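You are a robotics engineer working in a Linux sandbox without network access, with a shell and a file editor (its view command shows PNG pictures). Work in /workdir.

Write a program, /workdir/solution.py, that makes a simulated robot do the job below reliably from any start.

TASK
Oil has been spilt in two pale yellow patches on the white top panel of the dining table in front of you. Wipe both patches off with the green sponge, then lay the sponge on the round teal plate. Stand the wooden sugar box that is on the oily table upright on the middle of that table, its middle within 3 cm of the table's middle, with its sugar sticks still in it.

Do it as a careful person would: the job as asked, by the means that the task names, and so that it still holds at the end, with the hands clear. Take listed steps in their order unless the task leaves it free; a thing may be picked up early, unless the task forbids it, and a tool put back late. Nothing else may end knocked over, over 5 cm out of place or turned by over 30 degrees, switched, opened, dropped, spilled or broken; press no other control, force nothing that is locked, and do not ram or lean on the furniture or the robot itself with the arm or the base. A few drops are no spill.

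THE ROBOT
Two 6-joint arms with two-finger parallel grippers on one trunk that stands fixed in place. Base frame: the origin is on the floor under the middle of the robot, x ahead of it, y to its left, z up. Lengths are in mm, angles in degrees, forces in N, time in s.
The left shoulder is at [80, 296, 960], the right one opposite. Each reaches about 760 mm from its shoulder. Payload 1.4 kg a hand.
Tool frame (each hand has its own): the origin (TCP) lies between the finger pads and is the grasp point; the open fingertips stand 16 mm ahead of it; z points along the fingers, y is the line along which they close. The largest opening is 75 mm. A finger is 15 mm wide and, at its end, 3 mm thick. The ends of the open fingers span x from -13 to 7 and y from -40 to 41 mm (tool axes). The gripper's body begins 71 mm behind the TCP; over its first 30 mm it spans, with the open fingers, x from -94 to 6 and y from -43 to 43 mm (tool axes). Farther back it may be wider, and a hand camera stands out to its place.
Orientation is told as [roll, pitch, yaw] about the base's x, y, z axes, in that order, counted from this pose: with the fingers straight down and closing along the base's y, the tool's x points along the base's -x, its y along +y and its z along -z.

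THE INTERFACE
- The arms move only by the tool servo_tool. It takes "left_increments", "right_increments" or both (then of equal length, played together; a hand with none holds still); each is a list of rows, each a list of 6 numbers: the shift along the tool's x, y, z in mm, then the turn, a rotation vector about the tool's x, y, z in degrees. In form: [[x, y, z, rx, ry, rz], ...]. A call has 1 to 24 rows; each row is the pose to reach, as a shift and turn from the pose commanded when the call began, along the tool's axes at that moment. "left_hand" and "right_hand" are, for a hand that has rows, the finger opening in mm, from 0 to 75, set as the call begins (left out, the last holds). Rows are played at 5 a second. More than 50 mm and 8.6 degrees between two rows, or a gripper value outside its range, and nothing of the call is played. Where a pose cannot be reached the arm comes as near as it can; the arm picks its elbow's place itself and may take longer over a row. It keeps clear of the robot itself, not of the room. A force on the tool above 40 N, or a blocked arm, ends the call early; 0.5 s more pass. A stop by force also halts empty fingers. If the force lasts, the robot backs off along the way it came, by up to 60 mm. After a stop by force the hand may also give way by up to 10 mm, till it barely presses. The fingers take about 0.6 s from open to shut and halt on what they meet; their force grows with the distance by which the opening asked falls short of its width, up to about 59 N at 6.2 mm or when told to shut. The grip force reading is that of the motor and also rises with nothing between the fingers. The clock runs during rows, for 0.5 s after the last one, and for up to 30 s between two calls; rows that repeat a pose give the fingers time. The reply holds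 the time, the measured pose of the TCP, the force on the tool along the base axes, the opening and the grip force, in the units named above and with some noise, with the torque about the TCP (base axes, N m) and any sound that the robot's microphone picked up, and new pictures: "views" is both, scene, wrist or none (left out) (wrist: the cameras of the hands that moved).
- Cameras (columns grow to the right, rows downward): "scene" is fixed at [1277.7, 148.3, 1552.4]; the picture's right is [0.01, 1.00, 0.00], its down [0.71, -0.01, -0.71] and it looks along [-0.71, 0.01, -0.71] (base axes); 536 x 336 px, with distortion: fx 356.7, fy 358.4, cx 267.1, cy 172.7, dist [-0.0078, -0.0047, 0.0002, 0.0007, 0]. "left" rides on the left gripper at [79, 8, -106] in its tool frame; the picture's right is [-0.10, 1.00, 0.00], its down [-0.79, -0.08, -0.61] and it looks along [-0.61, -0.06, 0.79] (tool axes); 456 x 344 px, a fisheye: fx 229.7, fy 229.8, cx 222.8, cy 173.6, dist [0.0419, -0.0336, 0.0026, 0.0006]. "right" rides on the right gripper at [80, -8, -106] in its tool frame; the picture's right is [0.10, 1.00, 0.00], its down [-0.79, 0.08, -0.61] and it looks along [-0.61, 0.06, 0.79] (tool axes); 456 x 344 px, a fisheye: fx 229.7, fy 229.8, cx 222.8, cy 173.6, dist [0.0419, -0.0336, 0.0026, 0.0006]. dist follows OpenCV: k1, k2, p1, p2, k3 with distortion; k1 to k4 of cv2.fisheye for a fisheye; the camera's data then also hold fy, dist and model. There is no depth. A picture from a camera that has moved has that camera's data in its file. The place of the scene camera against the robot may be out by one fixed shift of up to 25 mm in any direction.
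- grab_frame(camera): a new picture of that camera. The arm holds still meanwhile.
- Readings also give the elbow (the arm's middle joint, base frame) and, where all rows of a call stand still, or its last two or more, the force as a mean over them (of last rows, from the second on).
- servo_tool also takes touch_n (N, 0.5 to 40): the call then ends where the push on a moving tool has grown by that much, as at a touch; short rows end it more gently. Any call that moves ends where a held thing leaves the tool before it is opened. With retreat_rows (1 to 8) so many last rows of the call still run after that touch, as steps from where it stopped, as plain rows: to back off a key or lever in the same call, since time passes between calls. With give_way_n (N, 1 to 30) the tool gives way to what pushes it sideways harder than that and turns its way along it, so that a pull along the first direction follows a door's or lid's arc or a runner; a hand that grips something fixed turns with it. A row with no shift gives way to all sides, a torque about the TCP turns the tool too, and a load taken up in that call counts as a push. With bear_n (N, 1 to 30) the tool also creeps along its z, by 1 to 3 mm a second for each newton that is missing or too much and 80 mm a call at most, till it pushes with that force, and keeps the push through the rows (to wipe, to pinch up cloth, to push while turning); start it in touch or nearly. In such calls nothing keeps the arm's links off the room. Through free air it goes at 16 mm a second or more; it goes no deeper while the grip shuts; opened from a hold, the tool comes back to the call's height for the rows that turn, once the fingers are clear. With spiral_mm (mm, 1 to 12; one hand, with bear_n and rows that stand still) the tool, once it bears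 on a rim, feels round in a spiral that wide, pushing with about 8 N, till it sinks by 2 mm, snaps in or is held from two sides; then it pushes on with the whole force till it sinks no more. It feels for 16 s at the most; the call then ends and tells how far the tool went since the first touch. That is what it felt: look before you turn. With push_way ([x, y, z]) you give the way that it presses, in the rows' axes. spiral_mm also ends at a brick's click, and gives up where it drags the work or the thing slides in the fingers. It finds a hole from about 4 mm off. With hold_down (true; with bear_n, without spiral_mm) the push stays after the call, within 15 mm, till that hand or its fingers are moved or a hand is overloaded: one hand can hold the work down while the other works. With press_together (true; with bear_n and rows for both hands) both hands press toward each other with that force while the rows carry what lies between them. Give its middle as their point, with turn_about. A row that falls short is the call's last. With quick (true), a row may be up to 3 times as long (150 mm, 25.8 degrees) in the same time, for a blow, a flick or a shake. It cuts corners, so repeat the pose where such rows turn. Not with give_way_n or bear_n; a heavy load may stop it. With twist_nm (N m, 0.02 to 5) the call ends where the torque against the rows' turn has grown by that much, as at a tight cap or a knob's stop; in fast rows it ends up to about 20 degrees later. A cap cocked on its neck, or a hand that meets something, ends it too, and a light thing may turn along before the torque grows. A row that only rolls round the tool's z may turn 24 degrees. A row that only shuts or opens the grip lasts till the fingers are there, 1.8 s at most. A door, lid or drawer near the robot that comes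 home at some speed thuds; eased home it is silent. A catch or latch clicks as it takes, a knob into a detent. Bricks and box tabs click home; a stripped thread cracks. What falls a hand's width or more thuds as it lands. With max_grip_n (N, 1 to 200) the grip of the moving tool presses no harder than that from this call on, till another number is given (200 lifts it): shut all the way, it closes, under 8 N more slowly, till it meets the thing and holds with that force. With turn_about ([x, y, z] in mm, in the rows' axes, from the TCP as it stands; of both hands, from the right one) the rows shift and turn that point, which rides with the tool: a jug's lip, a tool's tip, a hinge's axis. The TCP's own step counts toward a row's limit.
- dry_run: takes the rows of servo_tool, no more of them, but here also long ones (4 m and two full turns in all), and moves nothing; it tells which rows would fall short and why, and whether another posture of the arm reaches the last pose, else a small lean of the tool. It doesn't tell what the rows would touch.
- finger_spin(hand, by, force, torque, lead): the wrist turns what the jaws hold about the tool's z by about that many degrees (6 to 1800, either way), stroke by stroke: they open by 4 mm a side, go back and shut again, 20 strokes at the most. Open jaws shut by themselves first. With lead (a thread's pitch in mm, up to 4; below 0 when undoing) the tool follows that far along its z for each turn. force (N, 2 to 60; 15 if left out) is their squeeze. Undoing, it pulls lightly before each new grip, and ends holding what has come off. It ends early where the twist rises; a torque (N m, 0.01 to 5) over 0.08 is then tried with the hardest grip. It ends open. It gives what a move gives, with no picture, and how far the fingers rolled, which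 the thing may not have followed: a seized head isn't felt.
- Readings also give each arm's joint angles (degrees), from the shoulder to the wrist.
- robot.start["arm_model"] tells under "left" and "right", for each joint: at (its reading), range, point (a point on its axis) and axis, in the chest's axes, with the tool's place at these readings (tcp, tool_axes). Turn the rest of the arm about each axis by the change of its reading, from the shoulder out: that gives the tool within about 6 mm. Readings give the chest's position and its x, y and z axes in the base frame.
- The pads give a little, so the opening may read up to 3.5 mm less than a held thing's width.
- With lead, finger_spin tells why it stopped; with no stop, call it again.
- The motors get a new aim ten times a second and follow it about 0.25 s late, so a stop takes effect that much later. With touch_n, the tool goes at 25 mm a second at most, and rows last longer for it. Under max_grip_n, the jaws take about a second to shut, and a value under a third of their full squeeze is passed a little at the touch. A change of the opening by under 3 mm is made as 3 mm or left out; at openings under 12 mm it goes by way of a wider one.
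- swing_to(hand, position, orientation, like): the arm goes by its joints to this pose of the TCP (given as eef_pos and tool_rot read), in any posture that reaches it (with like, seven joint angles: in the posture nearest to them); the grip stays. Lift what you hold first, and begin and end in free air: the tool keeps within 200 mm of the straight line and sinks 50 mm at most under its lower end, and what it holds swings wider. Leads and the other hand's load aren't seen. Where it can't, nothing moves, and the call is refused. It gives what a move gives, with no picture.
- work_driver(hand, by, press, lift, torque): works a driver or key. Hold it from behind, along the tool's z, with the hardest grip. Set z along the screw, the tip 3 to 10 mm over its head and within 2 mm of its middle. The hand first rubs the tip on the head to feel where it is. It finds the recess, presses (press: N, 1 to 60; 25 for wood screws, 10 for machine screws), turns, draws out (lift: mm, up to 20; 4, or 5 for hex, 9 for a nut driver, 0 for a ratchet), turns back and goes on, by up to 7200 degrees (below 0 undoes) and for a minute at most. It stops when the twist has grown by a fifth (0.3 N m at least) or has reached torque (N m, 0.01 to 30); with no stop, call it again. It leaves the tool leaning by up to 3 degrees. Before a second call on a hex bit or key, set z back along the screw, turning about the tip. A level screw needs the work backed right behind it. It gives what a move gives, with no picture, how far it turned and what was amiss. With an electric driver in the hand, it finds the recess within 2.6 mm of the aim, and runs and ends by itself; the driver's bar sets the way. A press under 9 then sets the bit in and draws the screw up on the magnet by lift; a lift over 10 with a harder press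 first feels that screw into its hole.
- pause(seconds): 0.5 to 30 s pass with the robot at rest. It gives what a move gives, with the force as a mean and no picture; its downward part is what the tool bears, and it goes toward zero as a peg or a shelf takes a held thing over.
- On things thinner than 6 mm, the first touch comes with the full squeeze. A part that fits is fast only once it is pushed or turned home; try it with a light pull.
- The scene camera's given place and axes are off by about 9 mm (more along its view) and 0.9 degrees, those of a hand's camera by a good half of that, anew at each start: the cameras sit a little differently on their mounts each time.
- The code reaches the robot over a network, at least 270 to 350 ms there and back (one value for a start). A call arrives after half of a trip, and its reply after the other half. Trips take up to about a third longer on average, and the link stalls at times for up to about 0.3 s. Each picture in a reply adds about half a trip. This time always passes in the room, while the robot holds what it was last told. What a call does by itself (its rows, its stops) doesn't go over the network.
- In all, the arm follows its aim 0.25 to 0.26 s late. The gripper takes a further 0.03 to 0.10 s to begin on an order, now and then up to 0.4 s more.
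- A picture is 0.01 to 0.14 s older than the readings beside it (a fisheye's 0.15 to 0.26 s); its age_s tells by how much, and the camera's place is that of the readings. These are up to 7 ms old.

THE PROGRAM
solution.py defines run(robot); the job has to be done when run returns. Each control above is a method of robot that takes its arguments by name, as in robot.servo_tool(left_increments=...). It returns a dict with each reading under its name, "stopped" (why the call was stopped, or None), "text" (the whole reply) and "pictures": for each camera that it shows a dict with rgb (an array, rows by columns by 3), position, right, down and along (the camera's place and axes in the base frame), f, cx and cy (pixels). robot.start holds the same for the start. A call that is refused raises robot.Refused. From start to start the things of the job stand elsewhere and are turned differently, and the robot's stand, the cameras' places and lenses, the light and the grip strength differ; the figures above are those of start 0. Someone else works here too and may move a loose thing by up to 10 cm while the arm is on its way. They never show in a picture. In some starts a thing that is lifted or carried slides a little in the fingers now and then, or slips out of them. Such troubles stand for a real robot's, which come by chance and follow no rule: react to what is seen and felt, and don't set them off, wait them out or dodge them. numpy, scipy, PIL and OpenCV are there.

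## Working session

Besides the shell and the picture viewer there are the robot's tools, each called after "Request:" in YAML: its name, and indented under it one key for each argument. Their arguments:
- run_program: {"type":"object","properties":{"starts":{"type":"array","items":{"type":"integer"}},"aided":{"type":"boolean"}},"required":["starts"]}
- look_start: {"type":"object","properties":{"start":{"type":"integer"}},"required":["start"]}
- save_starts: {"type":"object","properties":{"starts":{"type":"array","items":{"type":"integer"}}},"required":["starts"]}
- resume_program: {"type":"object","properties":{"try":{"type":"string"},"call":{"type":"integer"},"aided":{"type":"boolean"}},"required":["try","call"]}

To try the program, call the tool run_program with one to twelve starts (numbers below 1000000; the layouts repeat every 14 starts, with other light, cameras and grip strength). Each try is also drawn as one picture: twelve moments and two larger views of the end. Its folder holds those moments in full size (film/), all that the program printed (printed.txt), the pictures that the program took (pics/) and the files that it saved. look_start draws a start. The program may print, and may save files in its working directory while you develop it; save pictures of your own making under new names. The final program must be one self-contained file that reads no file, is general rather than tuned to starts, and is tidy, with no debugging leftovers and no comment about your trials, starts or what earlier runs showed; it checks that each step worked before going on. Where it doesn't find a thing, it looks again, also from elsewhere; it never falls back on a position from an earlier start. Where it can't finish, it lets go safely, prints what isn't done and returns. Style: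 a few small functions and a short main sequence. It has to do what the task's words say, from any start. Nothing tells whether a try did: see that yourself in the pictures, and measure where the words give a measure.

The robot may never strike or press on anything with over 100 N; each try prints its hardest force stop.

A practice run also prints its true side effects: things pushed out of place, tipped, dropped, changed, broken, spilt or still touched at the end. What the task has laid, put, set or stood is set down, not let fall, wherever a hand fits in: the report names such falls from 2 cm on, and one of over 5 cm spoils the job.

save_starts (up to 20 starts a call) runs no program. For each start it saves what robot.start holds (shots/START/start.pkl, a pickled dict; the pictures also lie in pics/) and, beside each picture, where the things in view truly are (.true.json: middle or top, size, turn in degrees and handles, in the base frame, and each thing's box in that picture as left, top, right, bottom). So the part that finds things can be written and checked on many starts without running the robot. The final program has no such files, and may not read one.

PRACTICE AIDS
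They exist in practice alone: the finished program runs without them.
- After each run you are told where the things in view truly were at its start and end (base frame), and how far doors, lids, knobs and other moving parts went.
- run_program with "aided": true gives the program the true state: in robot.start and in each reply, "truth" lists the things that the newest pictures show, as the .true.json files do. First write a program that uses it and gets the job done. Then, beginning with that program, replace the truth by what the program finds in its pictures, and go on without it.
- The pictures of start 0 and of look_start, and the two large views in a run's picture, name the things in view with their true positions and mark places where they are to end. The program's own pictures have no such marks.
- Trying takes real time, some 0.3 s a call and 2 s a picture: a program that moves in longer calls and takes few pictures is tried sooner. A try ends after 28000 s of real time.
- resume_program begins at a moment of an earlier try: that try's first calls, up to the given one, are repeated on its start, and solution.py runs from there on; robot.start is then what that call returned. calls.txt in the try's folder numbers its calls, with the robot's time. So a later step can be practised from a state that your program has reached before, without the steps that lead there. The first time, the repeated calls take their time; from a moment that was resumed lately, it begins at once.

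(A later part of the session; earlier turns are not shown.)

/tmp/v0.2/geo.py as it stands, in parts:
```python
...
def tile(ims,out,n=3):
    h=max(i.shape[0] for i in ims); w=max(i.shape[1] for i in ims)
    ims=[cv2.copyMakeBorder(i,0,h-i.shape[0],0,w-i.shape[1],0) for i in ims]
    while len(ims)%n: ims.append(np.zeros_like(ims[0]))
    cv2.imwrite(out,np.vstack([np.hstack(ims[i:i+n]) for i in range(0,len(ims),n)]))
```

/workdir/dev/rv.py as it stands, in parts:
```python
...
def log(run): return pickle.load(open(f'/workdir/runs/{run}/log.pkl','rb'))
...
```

```bash
cd /workdir; awk '/^  14[5-9] |^  15[0-9] |^  16[0-1] |^  18[1-9] /' runs/036_start236/printed.txt | cut -c1-200; cd dev; python jumps.py ../runs/036*; cat rv.py; python - <<'EOF'
from rv import *
L=log('036_start236')
ims=[]
for i,(n,k,r) in enumerate(L):
    if 145<=i<=190 and r.get('truth') and 'left' in r.get('pictures',{}):
        print(i,r['left_eef_pos'],[(t['name'],t['centre']) for t in r['truth'] if t['name'] in('sponge','teal plate')])
        ims.append(r['pictures']['left']['rgb'][:,:,::-1].copy())
tile(ims[:8],'z.png',4)
EOF
```

```text
  145 t267.9 l n7 [300.2 211.  903.6] [-0.1, -10.4, -20.6] F[-3.6, 1.7, 0.2] gap 74.6 0.1N 75  
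  146 t268.9 l n1 [300.2 211.2 903.6] [-0.1, -10.4, -20.6] F[-1.6, 0.8, 1.0] gap 74.6 0.1N  {'views': 'both'} 
  147 t273.4 l n13 [320.8 171.4 840.7] [0.2, -5.1, 55.8] F[1.9, -0.5, 1.0] gap 74.6 0.0N   
  148 t274.4 l n1 [321.  171.6 840.6] [0.2, -5.1, 55.8] F[-1.4, -0.1, 0.9] gap 74.6 0.0N  {'views': 'both'} 
  149 t276.7 l n2 [329. 175. 824.] [-0.4, -5.2, 57.2] F[2.1, -0.4, 0.7] gap 74.6 0.0N 75  
  150 t277.7 l n1 [326.3 176.2 821.8] [0.0, -5.1, 57.1] F[0.2, -0.8, 1.7] gap 74.6 0.0N 75  
  151 t278.9 l n2 [327.2 180.8 808.4] [0.3, -4.8, 57.4] F[-3.1, 1.5, 1.3] gap 74.6 0.1N 75  
  152 t280.5 l n4 [331.9 185.1 785.7] [0.1, -4.9, 57.1] F[-0.5, -1.0, 3.5] gap 74.6 0.0N 75  
  153 t281.9 l n3 [331.9 187.7 777. ] [0.2, -4.8, 57.0] F[-0.9, 0.0, 4.5] gap 74.6 0.0N 75  
  154 t282.9 l n1 [331.4 188.8 773.9] [0.5, -4.7, 57.0] F[1.9, -1.1, 2.4] gap 74.6 0.4N 75  
  155 t290.0 l n8 [337.1 185.7 775. ] [-0.9, -4.5, 56.9] F[1.8, -0.5, 5.9] gap 16.5 9.6N 0 {'max_grip_n': 15} 
  156 t291.8 l n5 [329.7 189.3 796. ] [1.9, -4.8, 57.2] F[0.2, 1.0, -4.5] gap 7.3 14.2N   
  157 t294.2 l n6 [330.8 189.8 797.4] [1.6, -4.9, 57.2] F[0.3, 0.0, -2.3] gap 75.0 0.0N 75  
  158 t296.6 l n8 [319.3 174.1 864.4] [0.3, -5.4, 57.1] F[0.4, -0.4, -4.5] gap 75.0 0.0N   
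  159 t297.6 l n1 [319.3 173.7 864.3] [0.3, -5.4, 57.0] F[0.5, 0.5, -3.3] gap 75.0 0.1N  {'views': 'both'} 
  160 t300.1 l n3 [319.3 172.9 933.3] [0.0, -5.1, 57.0] F[0.0, 0.4, -4.1] gap 75.0 0.0N 75  
  161 t302.9 l n10 [265.4 400.4 962. ] [0.1, -0.9, 0.2] F[-0.4, -2.1, 0.0] gap 75.0 0.1N 75  
  181 t340.8 l n1 [317.4 173.2 841.7] [0.3, -4.9, 52.5] F[-0.5, 0.1, 1.6] gap 75.0 0.1N  {'views': 'both'} 
  182 t343.4 l n3 [323.7 177.9 822.7] [0.0, -5.2, 53.1] F[-0.5, -0.6, 2.0] gap 75.0 0.1N 75  
  183 t344.6 l n2 [325.7 181.2 808.1] [-0.1, -5.3, 53.6] F[-0.2, -1.3, 1.7] gap 75.0 0.0N 75  
  184 t346.3 l n4 [328.1 187.9 785.8] [-0.1, -5.1, 53.3] F[-0.3, -1.3, 2.3] gap 75.0 0.0N 75  
  185 t347.6 l n3 [326.3 190.9 774.9] [0.9, -4.6, 53.2] F[-2.8, 0.2, 2.6] gap 75.0 0.1N 75  
  186 t348.7 l n1 [327.2 190.9 773.6] [0.8, -4.4, 52.7] F[-6.5, 2.1, 2.9] gap 75.0 0.1N 75  
  187 t349.7 l n1 [329.7 190.3 774. ] [0.3, -4.7, 53.0] F[-2.5, 0.5, 3.0] gap 75.0 0.0N 75  
  188 t357.4 l n8 [344.1 183.9 776. ] [-2.9, -5.2, 53.5] F[-1.1, 0.3, 2.5] gap 2.9 17.5N 0 {'max_grip_n': 15} 
  189 t359.8 l n6 [351.1 181.4 777.9] [-4.5, -5.7, 53.7] F[3.7, -1.8, 2.5] gap 74.8 0.1N 75  
036_start202
036_start208 168:slide sponge -7 z787 gap11.9
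036_start213 129:slide ar box -19 z780 gap5.7 137:MOVED ar box[677, 21, 777]>[668, 22, 777]
036_start216 121:slide sponge -8 z792 gap21.8 122:MOVED sponge[267, 179, 792]>[277, 169, 775]
036_start217 134:slide ar box -24 z779 gap5.1
036_start221
036_start224
036_start236 117:slide ar box -12 z777 gap8.4 189:MOVED sponge[357, 211, 776]>[340, 227, 778] 189:MOVED  plate[398, 176, 758]>[390, 181, 758] 190:MOVED sponge[340, 227, 778]>[323, 232, 781] 190:MOVED  plate[390, 181, 758]>[383, 185, 758] 220:slide sponge -8 z795 gap9.9 221:MOVED sponge[322, 240, 795]>[328, 232, 780] 249:MOVED sponge[328, 231, 780]>[325, 234, 784] 254:MOVED sponge[334, 231, 779]>[324, 243, 778] 254:MOVED  plate[383, 185, 758]>[372, 193, 758] 255:MOVED sponge[324, 243, 778]>[316, 245, 780] 282:MOVED sponge[317, 245, 780]>[314, 249, 785] 285:MOVED sponge[315, 248, 785]>[318, 248, 784] 286:MOVED  plate[373, 192, 758]>[377, 189, 758] 289:slide sponge -12 z808 gap11.7 290:MOVED sponge[388, 203, 808]>[370, 189, 772]
from geo import *
import prog
COL={'sponge':(0,255,0),'plate':(255,255,0),'box':(0,128,255),'mug':(255,0,0),'oil':(0,255,255)}
def log(run): return pickle.load(open(f'/workdir/runs/{run}/log.pkl','rb'))
def table_of(run):
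    s=int(run.split('start')[1])%14; return np.r_[truth(s)['first dining table']['top'],0]
def wrist(L,i,table):
    n,k,r=L[i]; side=[c for c in r['pictures'] if c!='scene'][0]
    t=np.array(r[side+'_eef_pos']); R=rpy(*r[side+'_tool_rot']); ms=[]
    for n2,k2,r2 in L[:i+1]:
        if side in r2.get('pictures',{}) and r2.get(side+'_finger_gap',0)>74 and n2!='start':
            m=prog.View(r2['pictures'][side]).mount_error(np.array(r2[side+'_eef_pos']),rpy(*r2[side+'_tool_rot']))
            if m is not None: ms.append(m); break
    v=prog.View(r['pictures'][side]); v.eye=v.eye+R@np.median(ms or [np.zeros(3)],axis=0); v.lever,v.doubt=t-v.eye,(4,2.5,2.5)
    for b in prog.gripper_parts(r[side+'_finger_gap']): v.hidden|=v.covered_by(b@R.T+t)
    v.classify(table); v.raw=r['pictures'][side]['rgb'][:,:,::-1].copy(); return v
def show(v,things={},masks=True):
    im=v.rgb[:,:,::-1].clip(0,255).astype(np.uint8).copy()
    if masks:
        for k,c in COL.items():
            if k in v.masks: m=v.masks[k]&~v.hidden; im[m]=(im[m]*.4+np.array(c)*.6).astype(np.uint8)
    for k,p in things.items():
        if p is None: continue
        m=v.covered_by(prog.corners(k,p)); im[m&~prog.morph(m,cv2.MORPH_ERODE,3)]=(0,0,255)
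    m=v.hidden; im[m&~prog.morph(m,cv2.MORPH_ERODE,3)]=(255,0,255)
    return im
146 [324.9, 206.8, 922.2] [('sponge', [356.0, 207.0, 777.0]), ('teal plate', [398.0, 176.0, 758.0])]
148 [347.7, 173.8, 861.6] [('sponge', [356.0, 207.0, 777.0]), ('teal plate', [398.0, 176.0, 758.0])]
159 [344.5, 172.4, 885.7] [('sponge', [352.0, 209.0, 777.0]), ('teal plate', [398.0, 176.0, 758.0])]
164 [318.2, 199.8, 982.2] [('sponge', [352.0, 209.0, 777.0]), ('teal plate', [398.0, 176.0, 758.0])]
167 [319.2, 198.6, 982.6] [('sponge', [352.0, 209.0, 777.0]), ('teal plate', [398.0, 176.0, 758.0])]
172 [317.8, 199.4, 982.8] [('sponge', [352.0, 209.0, 777.0]), ('teal plate', [398.0, 176.0, 758.0])]
175 [318.8, 198.6, 983.7] [('sponge', [352.0, 209.0, 777.0]), ('teal plate', [398.0, 176.0, 758.0])]
179 [325.6, 210.6, 926.4] [('sponge', [352.0, 209.0, 777.0]), ('teal plate', [398.0, 176.0, 758.0])]
181 [342.2, 175.6, 866.9] [('sponge', [352.0, 209.0, 777.0]), ('teal plate', [398.0, 176.0, 758.0])]
```

View /workdir/dev/z.png

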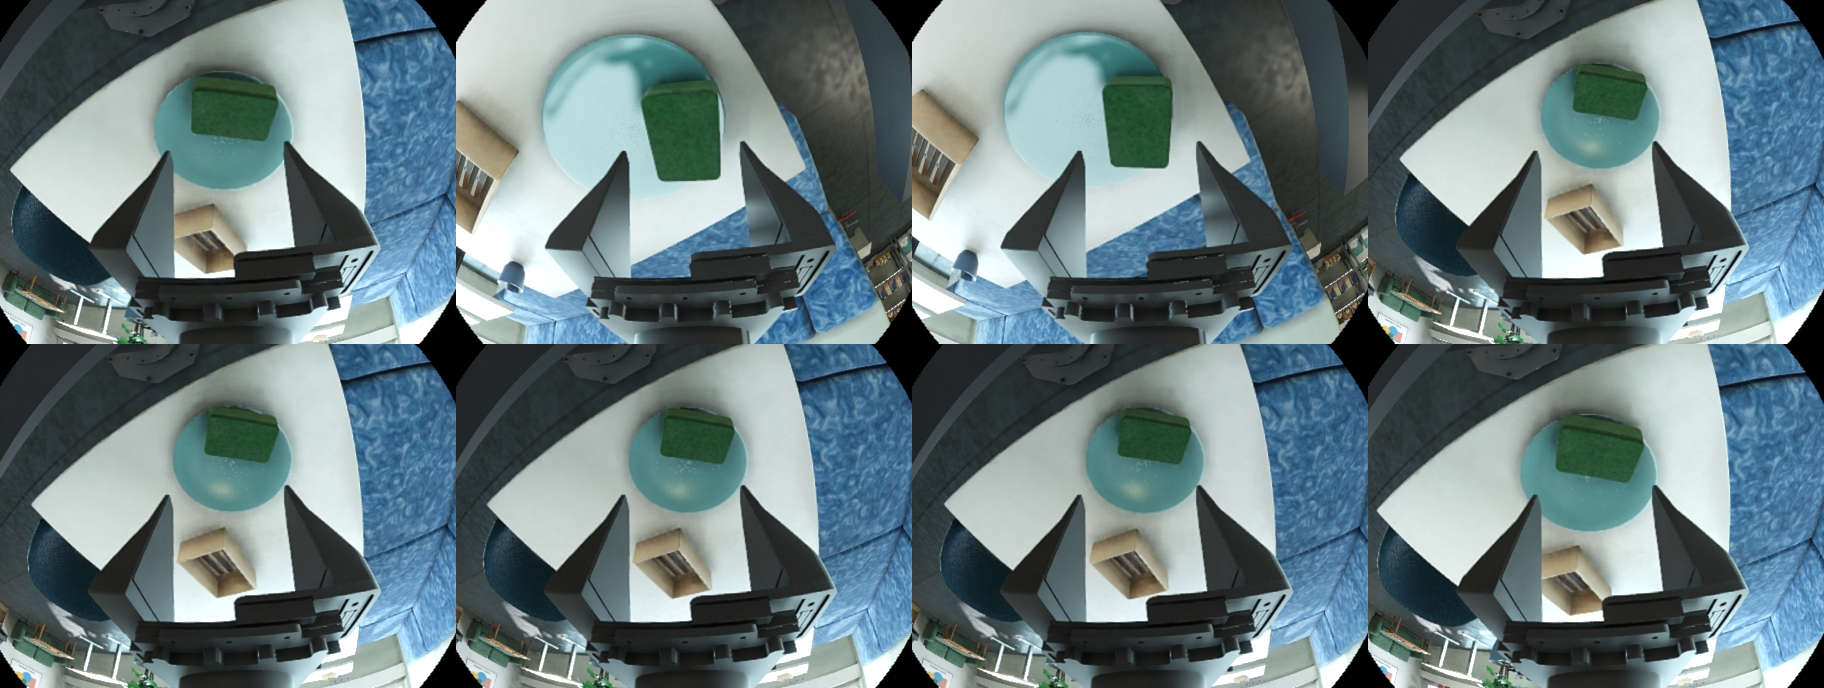

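```bash
cd /workdir; ls; ls dev; ls runs | tail -30; wc -l dev/prog.py solution.py
```

```text
dev
pics
runs
shots
solution.py
start0
colours.py
data.pkl
ends.py
exp1.py
exp2.py
fit0.py
fit1.pkl
fit1.py
fit15.pkl
force1.py
geo.py
jumps.py
kin.py
lastpics.py
m1.png
m15.png
m2.png
montage.py
oil.pkl
prog.py
prog_v1.py
prog_v2.py
prog_v3.py
rec.py
reg_all.pkl
reg_all.py
resid.py
rv.py
see.py
see_old.py
t_151.py
t_box.py
t_col.py
t_data.py
t_est.py
t_grip.py
t_mask.py
t_mount.py
t_oil.py
t_over.py
t_pl.py
t_plate.py
t_range.py
t_room.py
t_scene.py
t_show.py
t_stretch.py
t_tilt.py
t_warm.py
t_wind.py
t_wrist0.py
t_wrist1.py
t_wrist2.py
top.py
vis.py
x_free.py
z.png
018_start146
018_start147
018_start148
018_start149
018_start150
018_start151
020_start151
021_start151
022_start151
023_start151
024_start151
025_start151
026_start151
027_start151
028_start151
034_start140
034_start151
034_start209
034_start218
034_start224
034_start292
035_start224
036_start202
036_start208
036_start213
036_start216
036_start217
036_start221
036_start224
036_start236
  723 dev/prog.py
  828 solution.py
 1551 total
```

```bash
cd /workdir; sed -n 1,370p dev/prog.py
```

```text
"""Wipe the oil off the table, lay the sponge on the plate and stand the sugar box in the middle.

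The scene camera gives a map of the table. Before each grip the hand's camera ties that arm's readings
to the map. Lengths are in mm, angles in degrees; a pose is (x, y, z of the thing's foot, yaw).
"""
from collections import namedtuple
from itertools import product

import cv2
import numpy as np
from scipy.spatial import ConvexHull
from scipy.spatial.transform import Rotation

UP = np.array([0.0, 0.0, 1.0])
TOP = 750.0             # height of the table
PLATE_WELL = 6.0        # height of the plate's floor over the table
LIFT = 13.0             # loads travel low, so that one that slips does not fall far
WIPE_FORCE = 3.0
YIELD = 6.0             # a leaning hand gives way forward when it presses down, so it aims this much short
HOVER = np.array([-20.0, 0.0, 68.0])  # from a grip to the last look before it

WRIST, CAMERA = (-43, 0, -240), (79, 0, -106)  # in the tool frame
OPEN_TIPS = np.array([[6.0, -39.0, 15.0], [6.0, 39.0, 15.0]])
STRETCH = 516.0         # from shoulder to wrist
BEAM = 197.0            # a low hand camera has to stay ahead of the robot's shoulder beam
PITCHES = (5, 10, 15, 20, 25, 30, 34, 38)  # a hand that leans forward reaches farther

# The TCP's places along the thing with the hand's leans (the good ones, then makeshift ones), its place across
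# and above the foot, the opening, the squeeze, the gap of a good grip, and how far the held thing sags.
# The box is taken by its left wall, with the inner finger above and beside the sugar sticks.
Hold = namedtuple("Hold", "ways across height opening force gap sag")
HOLDS = {
    "sponge": Hold([([-8], PITCHES), ([-24, 12], PITCHES)], 0, 24.5, 75, 15, (16, 48), 5),
    "box": Hold([([-10, -30, -50], PITCHES), ([-50], [41, 44])], 52.5, 43, 38, 200, (0.8, 10), 1),
}


class Setback(Exception):
    """Something did not go as planned; the step may be tried again."""


# ---------------------------------------------------------------- geometry

def turn(vector):
    return Rotation.from_rotvec(vector, degrees=True).as_matrix()


def tool_axes(roll, pitch, yaw):
    return Rotation.from_euler("xyz", [roll, pitch, yaw], degrees=True).as_matrix() @ np.diag([-1.0, 1.0, -1.0])


def spot(pose, offset):
    """Base-frame place of points that are given in a thing's own axes."""
    return pose[:3] + np.asarray(offset, float) @ turn(UP * pose[3]).T


def apart(a, b):
    return np.linalg.norm(a[:2] - b[:2])


def prism(length, width, low, high, radius=0.0):
    """Corners of an upright block with rounded edges, about its middle."""
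    angles = np.radians(np.arange(0, 91, 15 if radius > 20 else 45))
    arc = np.c_[length / 2 + radius * (np.cos(angles) - 1), width / 2 + radius * (np.sin(angles) - 1)]
    ring = np.unique(np.vstack([arc * (sx, sy) for sx in (-1, 1) for sy in (-1, 1)]).round(2), axis=0)
    return np.vstack([np.c_[ring, np.full(len(ring), z)] for z in (low, high)])


THINGS = ("sponge", "plate", "box")
SHAPES = {
    "table": prism(690, 680, -24, 0),
    "sponge": prism(90, 60, 1, 32, 7),
    "plate": np.vstack([prism(190, 190, 14, 16, 95), prism(170, 170, 0, 1, 85)]),
    "box": prism(170, 110, 0, 55),
}


def corners(name, pose):
    return spot(pose, SHAPES[name])


def gripper_parts(gap):
    """Convex parts of the gripper, a little oversize, in the tool frame."""
    sections = ((9, 18, 5), (-10, 18, 5), (9, -62, 30), (-75, -62, 30))
    fingers = [np.array([[x, side * (gap / 2 + y), z] for x, z, thick in sections for y in (-2, thick)])
               for side in (-1, 1)]
    return fingers + [np.array([[x, y, z] for x in (-100, 9) for y in (-70, 70) for z in (-60, -200)])]


def beyond(points, body):
    """How far all the points lie beyond one side of a convex body, seen from above."""
    sides = ConvexHull(body[:, :2]).equations
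    return (np.atleast_2d(points)[:, :2] @ sides[:, :2].T + sides[:, 2]).min(axis=0).max()


def miss_angle(rays, body):
    """By what angle rays from the origin miss a convex body; below 0 they hit it."""
    planes = ConvexHull(np.vstack([body, np.zeros(3)])).equations
    return (rays @ planes[np.abs(planes[:, 3]) < 1e-6, :3].T).max(axis=-1)


def robust_fit(errors, spread, widest):
    """Parameters (expected within spread of zero) that null most of the errors."""
    spread = np.array(spread, float)
    x, unit = np.zeros(len(spread)), np.eye(len(spread))
    for scale in np.geomspace(widest, 1.5, 14).tolist() + [1.5] * 3:
        e = errors(x * spread)
        slope = np.array([errors((x + 0.01 * d) * spread) - e for d in unit]) / 0.01
        weighted = slope / (1 + (e / scale) ** 2) ** 2 / (2 * scale) ** 2
        x -= np.linalg.solve(weighted @ slope.T + unit, weighted @ e + x)
    return x * spread


# ---------------------------------------------------------------- seeing

def blobs(mask, least):
    """Connected parts of a mask with at least so many pixels, the largest first."""
    _, labels, stats, _ = cv2.connectedComponentsWithStats(mask.astype(np.uint8))
    areas = stats[1:, cv2.CC_STAT_AREA]
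    return [labels == i + 1 for i in np.argsort(-areas) if areas[i] >= least]


def morph(mask, operation, size):
    kernel = cv2.getStructuringElement(cv2.MORPH_ELLIPSE, (size, size))
    return cv2.morphologyEx(mask.astype(np.uint8), operation, kernel) > 0


def filled(mask):
    """The convex hull of a mask."""
    hull = cv2.convexHull(cv2.findNonZero(mask.astype(np.uint8)))
    return cv2.fillConvexPoly(np.zeros(mask.shape, np.uint8), hull, 1) > 0


class View:
    """A picture with its camera's place, its pixels' rays and their colours against the white top."""

    def __init__(self, picture):
        self.rgb = cv2.GaussianBlur(picture["rgb"].astype(np.float32), (0, 0), 0.7)
        self.eye = np.array(picture["position"], float)
        self.axes = Rotation.from_matrix(np.transpose([picture[k] for k in ("right", "down", "along")])).as_matrix()
        self.focal = picture["f"]
        self.lever = np.zeros(3)    # from the camera to the point about which it may be tilted
        self.doubt = (0, 0, 0)      # of its height and of its two tilts
        height, width = self.rgb.shape[:2]
        self.pixels = np.dstack(np.meshgrid(np.arange(width), np.arange(height))).astype(float)
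        lens = np.array([[self.focal, 0, picture["cx"]], [0, picture["fy"], picture["cy"]], [0, 0, 1]])
        undistort = (cv2.fisheye if picture["model"] == "fisheye" else cv2).undistortPoints
        flat = undistort(self.pixels.reshape(-1, 1, 2), lens, np.array(picture["dist"], float))
        rays = np.dstack([flat.reshape(height, width, 2), np.ones((height, width))])
        self.rays = rays / np.linalg.norm(rays, axis=2, keepdims=True)
        self.hidden = self.rays[..., 2] < 0.47
        self.hidden[[0, -1]] = self.hidden[:, [0, -1]] = True

    def misfit(self, rays, body, tilt=(0, 0, 0)):
        """Pixels by which rays miss a body if the camera is tilted so."""
        local = ((body - self.eye - self.lever) @ turn(tilt) + self.lever) @ self.axes
        return miss_angle(rays, local) * self.focal + 0.5

    def covered_by(self, body, margin=0):
        return self.misfit(self.rays, body) < margin + 0.5

    def on_plane(self, mask, z=TOP):
        """Where the rays of these pixels meet a level plane."""
        rays = self.rays[mask] @ self.axes.T
        return self.eye[:2] + rays[:, :2] * ((z - self.eye[2]) / np.minimum(rays[:, 2:], -0.01))

    def outline(self, mask, field):
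        """Rays along the outer edge of a mask, as far as that runs inside a field of view."""
        contours = cv2.findContours(mask.astype(np.uint8), cv2.RETR_EXTERNAL, cv2.CHAIN_APPROX_NONE)[0]
        u, v = np.vstack([c[:, 0] for c in contours] + [np.zeros((0, 2), int)]).T
        return self.rays[v, u][morph(field, cv2.MORPH_ERODE, 5)[v, u]]

    def against_top(self):
        """Log colours with the top's shading and the camera's colour cast divided out."""
        colour = np.log(self.rgb + 10)
        u, v = (self.pixels / self.focal - 1).transpose(2, 0, 1)
        terms = np.dstack([np.ones_like(u), u, v, u * u, u * v, v * v])
        seen, basis = colour[self.top][::5], terms[self.top][::5]
        usual = np.median(seen[seen[:, 1] > np.median(seen[:, 1]) - 0.1], axis=0)
        rest = seen - usual
        for limit in (0.3, 0.2, 0.15, 0.12):
            bare = (np.abs(rest[:, 1]) < limit) & (np.ptp(rest, axis=1) < limit / 3)
            b = basis[bare]
            shading = np.linalg.solve(b.T @ b + np.eye(6) * 3, b.T @ (seen[bare] - usual))
            rest = seen - usual - basis @ shading
        return (colour - usual - np.clip(terms @ shading, -0.5, 0.3)).transpose(2, 0, 1)

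    def classify(self, table):
        """Sort the pixels by colour. A shadow takes on the tint of what casts it, so dark pixels need more."""
        self.table = corners("table", table)
        self.top = self.covered_by(self.table, -2) & ~self.hidden
        if self.top.sum() < 2000:
            raise Setback("the table is out of view")
        red, green, blue = self.against_top()
        warm, cool, dark = red - green, blue - green, np.clip(-green, 0, 1)
        clipped = self.rgb > 251
        self.washed_out = clipped[self.top].any(axis=1).mean() > 0.5
        self.masks = {
            "table": np.minimum(red, blue) > -0.5,
            "sponge": (warm < -0.15) & (cool < -0.11) & (cool < 0.4 * warm),
            "plate": (warm < -0.03 - 0.1 * dark) & (cool > warm / 3 - 0.02) & (cool < 0.02 - warm / 2) & (dark < 0.9),
            "box": (cool < -0.03) & (clipped[..., 0] | (warm > np.maximum(0.035 + 0.09 * dark, -cool / 3))),
            "oil": (cool < -0.045 - 0.2 * dark) & (warm > cool / 2) & (warm < -cool / 3) & (dark < 0.4),
        }

    def find_table(self):
        """Pose of the table; the camera's given height and axes are corrected so that its outline fits."""
        dim = self.rgb.min(axis=2)
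        white = dim > 0.7 * np.percentile(dim, 90)
        cells = np.arange(-100, 1400, 10), np.arange(-800, 800, 10)
        votes = np.histogram2d(*self.on_plane(np.ones_like(white)).T, cells, weights=white.ravel() - 0.5)[0]
        score = cv2.blur(np.sign(votes), (68, 69), borderType=cv2.BORDER_CONSTANT)
        i, j = np.unravel_index(score.argmax(), score.shape)
        table = np.array([cells[0][i], cells[1][j], TOP, 0.0])
        self.classify(table)
        white = morph(self.masks["table"] & ~self.hidden, cv2.MORPH_OPEN, 5)
        parts = [part for part in blobs(white, 300) if (part & self.top).sum() > 300]
        edge = self.outline(sum(parts, white * 0), ~self.hidden)
        x = robust_fit(lambda x: self.misfit(edge, corners("table", table + x[:4]), x[4:]),
                       [100, 100, 15, 10, 0.6, 0.6, 0.6], 20)
        self.eye, self.axes = self.eye - UP * x[2], turn(x[4:]) @ self.axes
        return table + x[:4] * (1, 1, 0, 1)

    def fit(self, name, part, start):
        """Score from 0 to 1 and pose of the thing whose shape best explains a blob."""
        def errors(x, rays=self.outline(part, self.top)):
            return self.misfit(rays, corners(name, start + x[:4]), (x[4], x[5], 0)) - x[6]

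        x = robust_fit(errors, [60, 60, self.doubt[0], 30, *self.doubt[1:], 0.7], 15)
        shape = errors(x, self.rays) < 0.5
        shown = shape & self.top
        overlap = (shown & part).sum() / (shown | part).sum()
        share = shown.sum() / max(shape.sum(), 1)
        return overlap * min(1, 2 * share) * np.mean(1 / (1 + (errors(x) / 3) ** 2)), start + x[:4]

    def find(self, name):
        """Score and pose of the best match for a thing on the table. Its colour may show in several blobs."""
        mask = morph(self.masks[name] & self.top, cv2.MORPH_OPEN, 2 if name == "box" else 3)
        parts = blobs(morph(mask, cv2.MORPH_CLOSE, 5), 40)[:3]
        fits = [(0.0, 0.0, None)]
        for part in parts + [sum(parts[:n]) for n in range(2, len(parts) + 1)]:
            whole = filled(part) & self.top
            if len(self.outline(whole, self.top)) >= 20:
                middle = np.median(self.on_plane(whole, TOP + SHAPES[name][:, 2].max() / 2), axis=0)
                for yaw in (0,) if name == "plate" else (0, 45, 90, -45):
                    score, pose = self.fit(name, whole, np.r_[middle, TOP, yaw])
                    fits.append((score * np.sqrt(part.sum()), score, pose))
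        return max(fits, key=lambda fit: fit[0])[1:]

    def same_part(self, name, pose, old):
        """Whether all that shows of a thing at a pose would also fit its old pose."""
        shown = self.masks[name] & self.covered_by(corners(name, pose))
        return (shown & self.covered_by(corners(name, old), 2)).sum() > 0.95 * shown.sum()

    def find_oil(self, things, least):
        """Middles of the yellow spots of at least so many pixels, the largest first."""
        mask = self.masks["oil"] & self.top
        for name, pose in things.items():
            mask &= ~self.covered_by(corners(name, pose), 4)
        return [self.on_plane(part).mean(axis=0) for part in blobs(morph(mask, cv2.MORPH_OPEN, 3), least)]

    def fingertip(self, point):
        """Direction of the dark fingertip that is expected at a point, if it stands out clearly; or None."""
        way, green, row = (point - self.eye) @ self.axes, self.rgb[..., 1], self.pixels[..., 1]
        near = self.rays @ way > np.cos(0.1) * np.linalg.norm(way)
        light = np.percentile(green[near], 80)
        finger = max(blobs(near & (green < 0.55 * light), 20), key=lambda part: row[part].max(), default=None)
        if finger is None:
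            return None
        apex = finger & (row < row[finger].min() + 3)
        halo = morph(apex, cv2.MORPH_DILATE, 9) & ~morph(finger, cv2.MORPH_DILATE, 7)
        clear = 4 <= apex.sum() <= 21 and green[halo].min() > 0.7 * light
        return self.axes @ self.rays[apex].mean(axis=0) if clear else None

    def mount_error(self, place, axes):
        """How far a hand camera sits from its given place (tool frame), judged by the open fingertips; or None."""
        seen = [self.fingertip(place + axes @ tip) for tip in OPEN_TIPS]
        if any(ray is None for ray in seen):
            return None
        across = [np.eye(3) - np.outer(ray, ray) / (ray @ ray) for ray in seen @ axes]
        eye = np.linalg.solve(sum(across), sum(a @ tip for a, tip in zip(across, OPEN_TIPS)))
        return eye - axes.T @ (self.eye - place)


class Map:
    """Where the table and the things on it are, as the scene camera sees them."""

    def __init__(self, picture):
        view = View(picture)
        self.table = view.find_table()
        self.camera, self.things = (view.eye, view.axes), {}

    def update(self, picture):
        """Take in a new picture. A half hidden thing keeps its pose unless it has plainly moved.

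        In a washed-out picture pale things merge with the top, so only a very good match counts there.
        """
        self.view, self.seen = View(picture), set()
        self.view.eye, self.view.axes = self.camera
        self.view.classify(self.table)
        for name in THINGS:
            score, pose = self.view.find(name)
            if name in self.things and 0.15 < score < 0.85 and self.view.same_part(name, pose, self.things[name]):
                self.seen.add(name)
            elif score > (0.8 if self.view.washed_out else 0.35):
                self.seen.add(name)
                self.things[name] = pose

    def find_oil(self, least):
        return [] if self.view.washed_out else self.view.find_oil(self.things, least)

    def in_the_way(self, name, poses, margin):
        """Height of the tallest other thing that one comes near on its way between these poses."""
        swept = np.vstack([corners(name, pose) for pose in poses])
        others = [corners(other, pose) for other, pose in self.things.items() if other != name]
        return max([0] + [np.ptp(b[:, 2]) for b in others if max(beyond(swept, b), beyond(b, swept)) < margin])


# ---------------------------------------------------------------- moving

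class Arm:
    """One arm. Its places are those of the map: the readings less an offset."""

    def __init__(self, robot, side):
        self.robot, self.side = robot, side
        self.shoulder = np.array([80.0, 296.0 if side == "left" else -296.0, 960.0])
        self.offset, self.mounts = np.zeros(3), []
        self.load, self.opening, self.resting = None, 75, False
        self.note(robot.start)
        self.view()

    def note(self, reply):
        self.reply = reply
        self.reading = np.array(reply[self.side + "_eef_pos"], float)
        self.axes = tool_axes(*reply[self.side + "_tool_rot"])
        self.gap = reply[self.side + "_finger_gap"]

    @property
    def place(self):
        return self.reading - self.offset

    def place_on(self, pose):
        """The TCP's place in the axes of a thing."""
        return (self.place - pose[:3]) @ turn(UP * pose[3])

    def view(self):
        """The hand camera's picture in the last reply."""
        view = View(self.reply["pictures"][self.side])
        mount = view.mount_error(self.reading, self.axes) if self.gap > 74 else None
        if mount is not None and np.linalg.norm(mount) < 20:
            self.mounts.append(mount)
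        view.eye += self.axes @ np.median(self.mounts or [np.zeros(3)], axis=0) - self.offset
        view.lever, view.doubt = self.place - view.eye, (4, 2.5, 2.5)
        for part in gripper_parts(self.gap):
            view.hidden |= view.covered_by(part @ self.axes.T + self.place)
        return view

    def towards(self, point):
        """The pose on the table at a point that faces away from the shoulder."""
        x, y = point[:2] + self.offset[:2] - self.shoulder[:2]
        return np.r_[point[:2], TOP, np.degrees(np.arctan2(y, x))]

    def aligned(self, pose):
        """The same pose of an oblong thing, told by the end that is farther from the shoulder."""
        heading = self.towards(pose)[3]
        return np.r_[pose[:3], heading + (pose[3] - heading + 90) % 180 - 90]

    def reaches(self, poses, grip, pitch, slack=10):
        for pose in poses:
            wrist, camera = spot(pose, grip) + self.offset + (WRIST, CAMERA) @ tool_axes(0, -pitch, pose[3]).T
```

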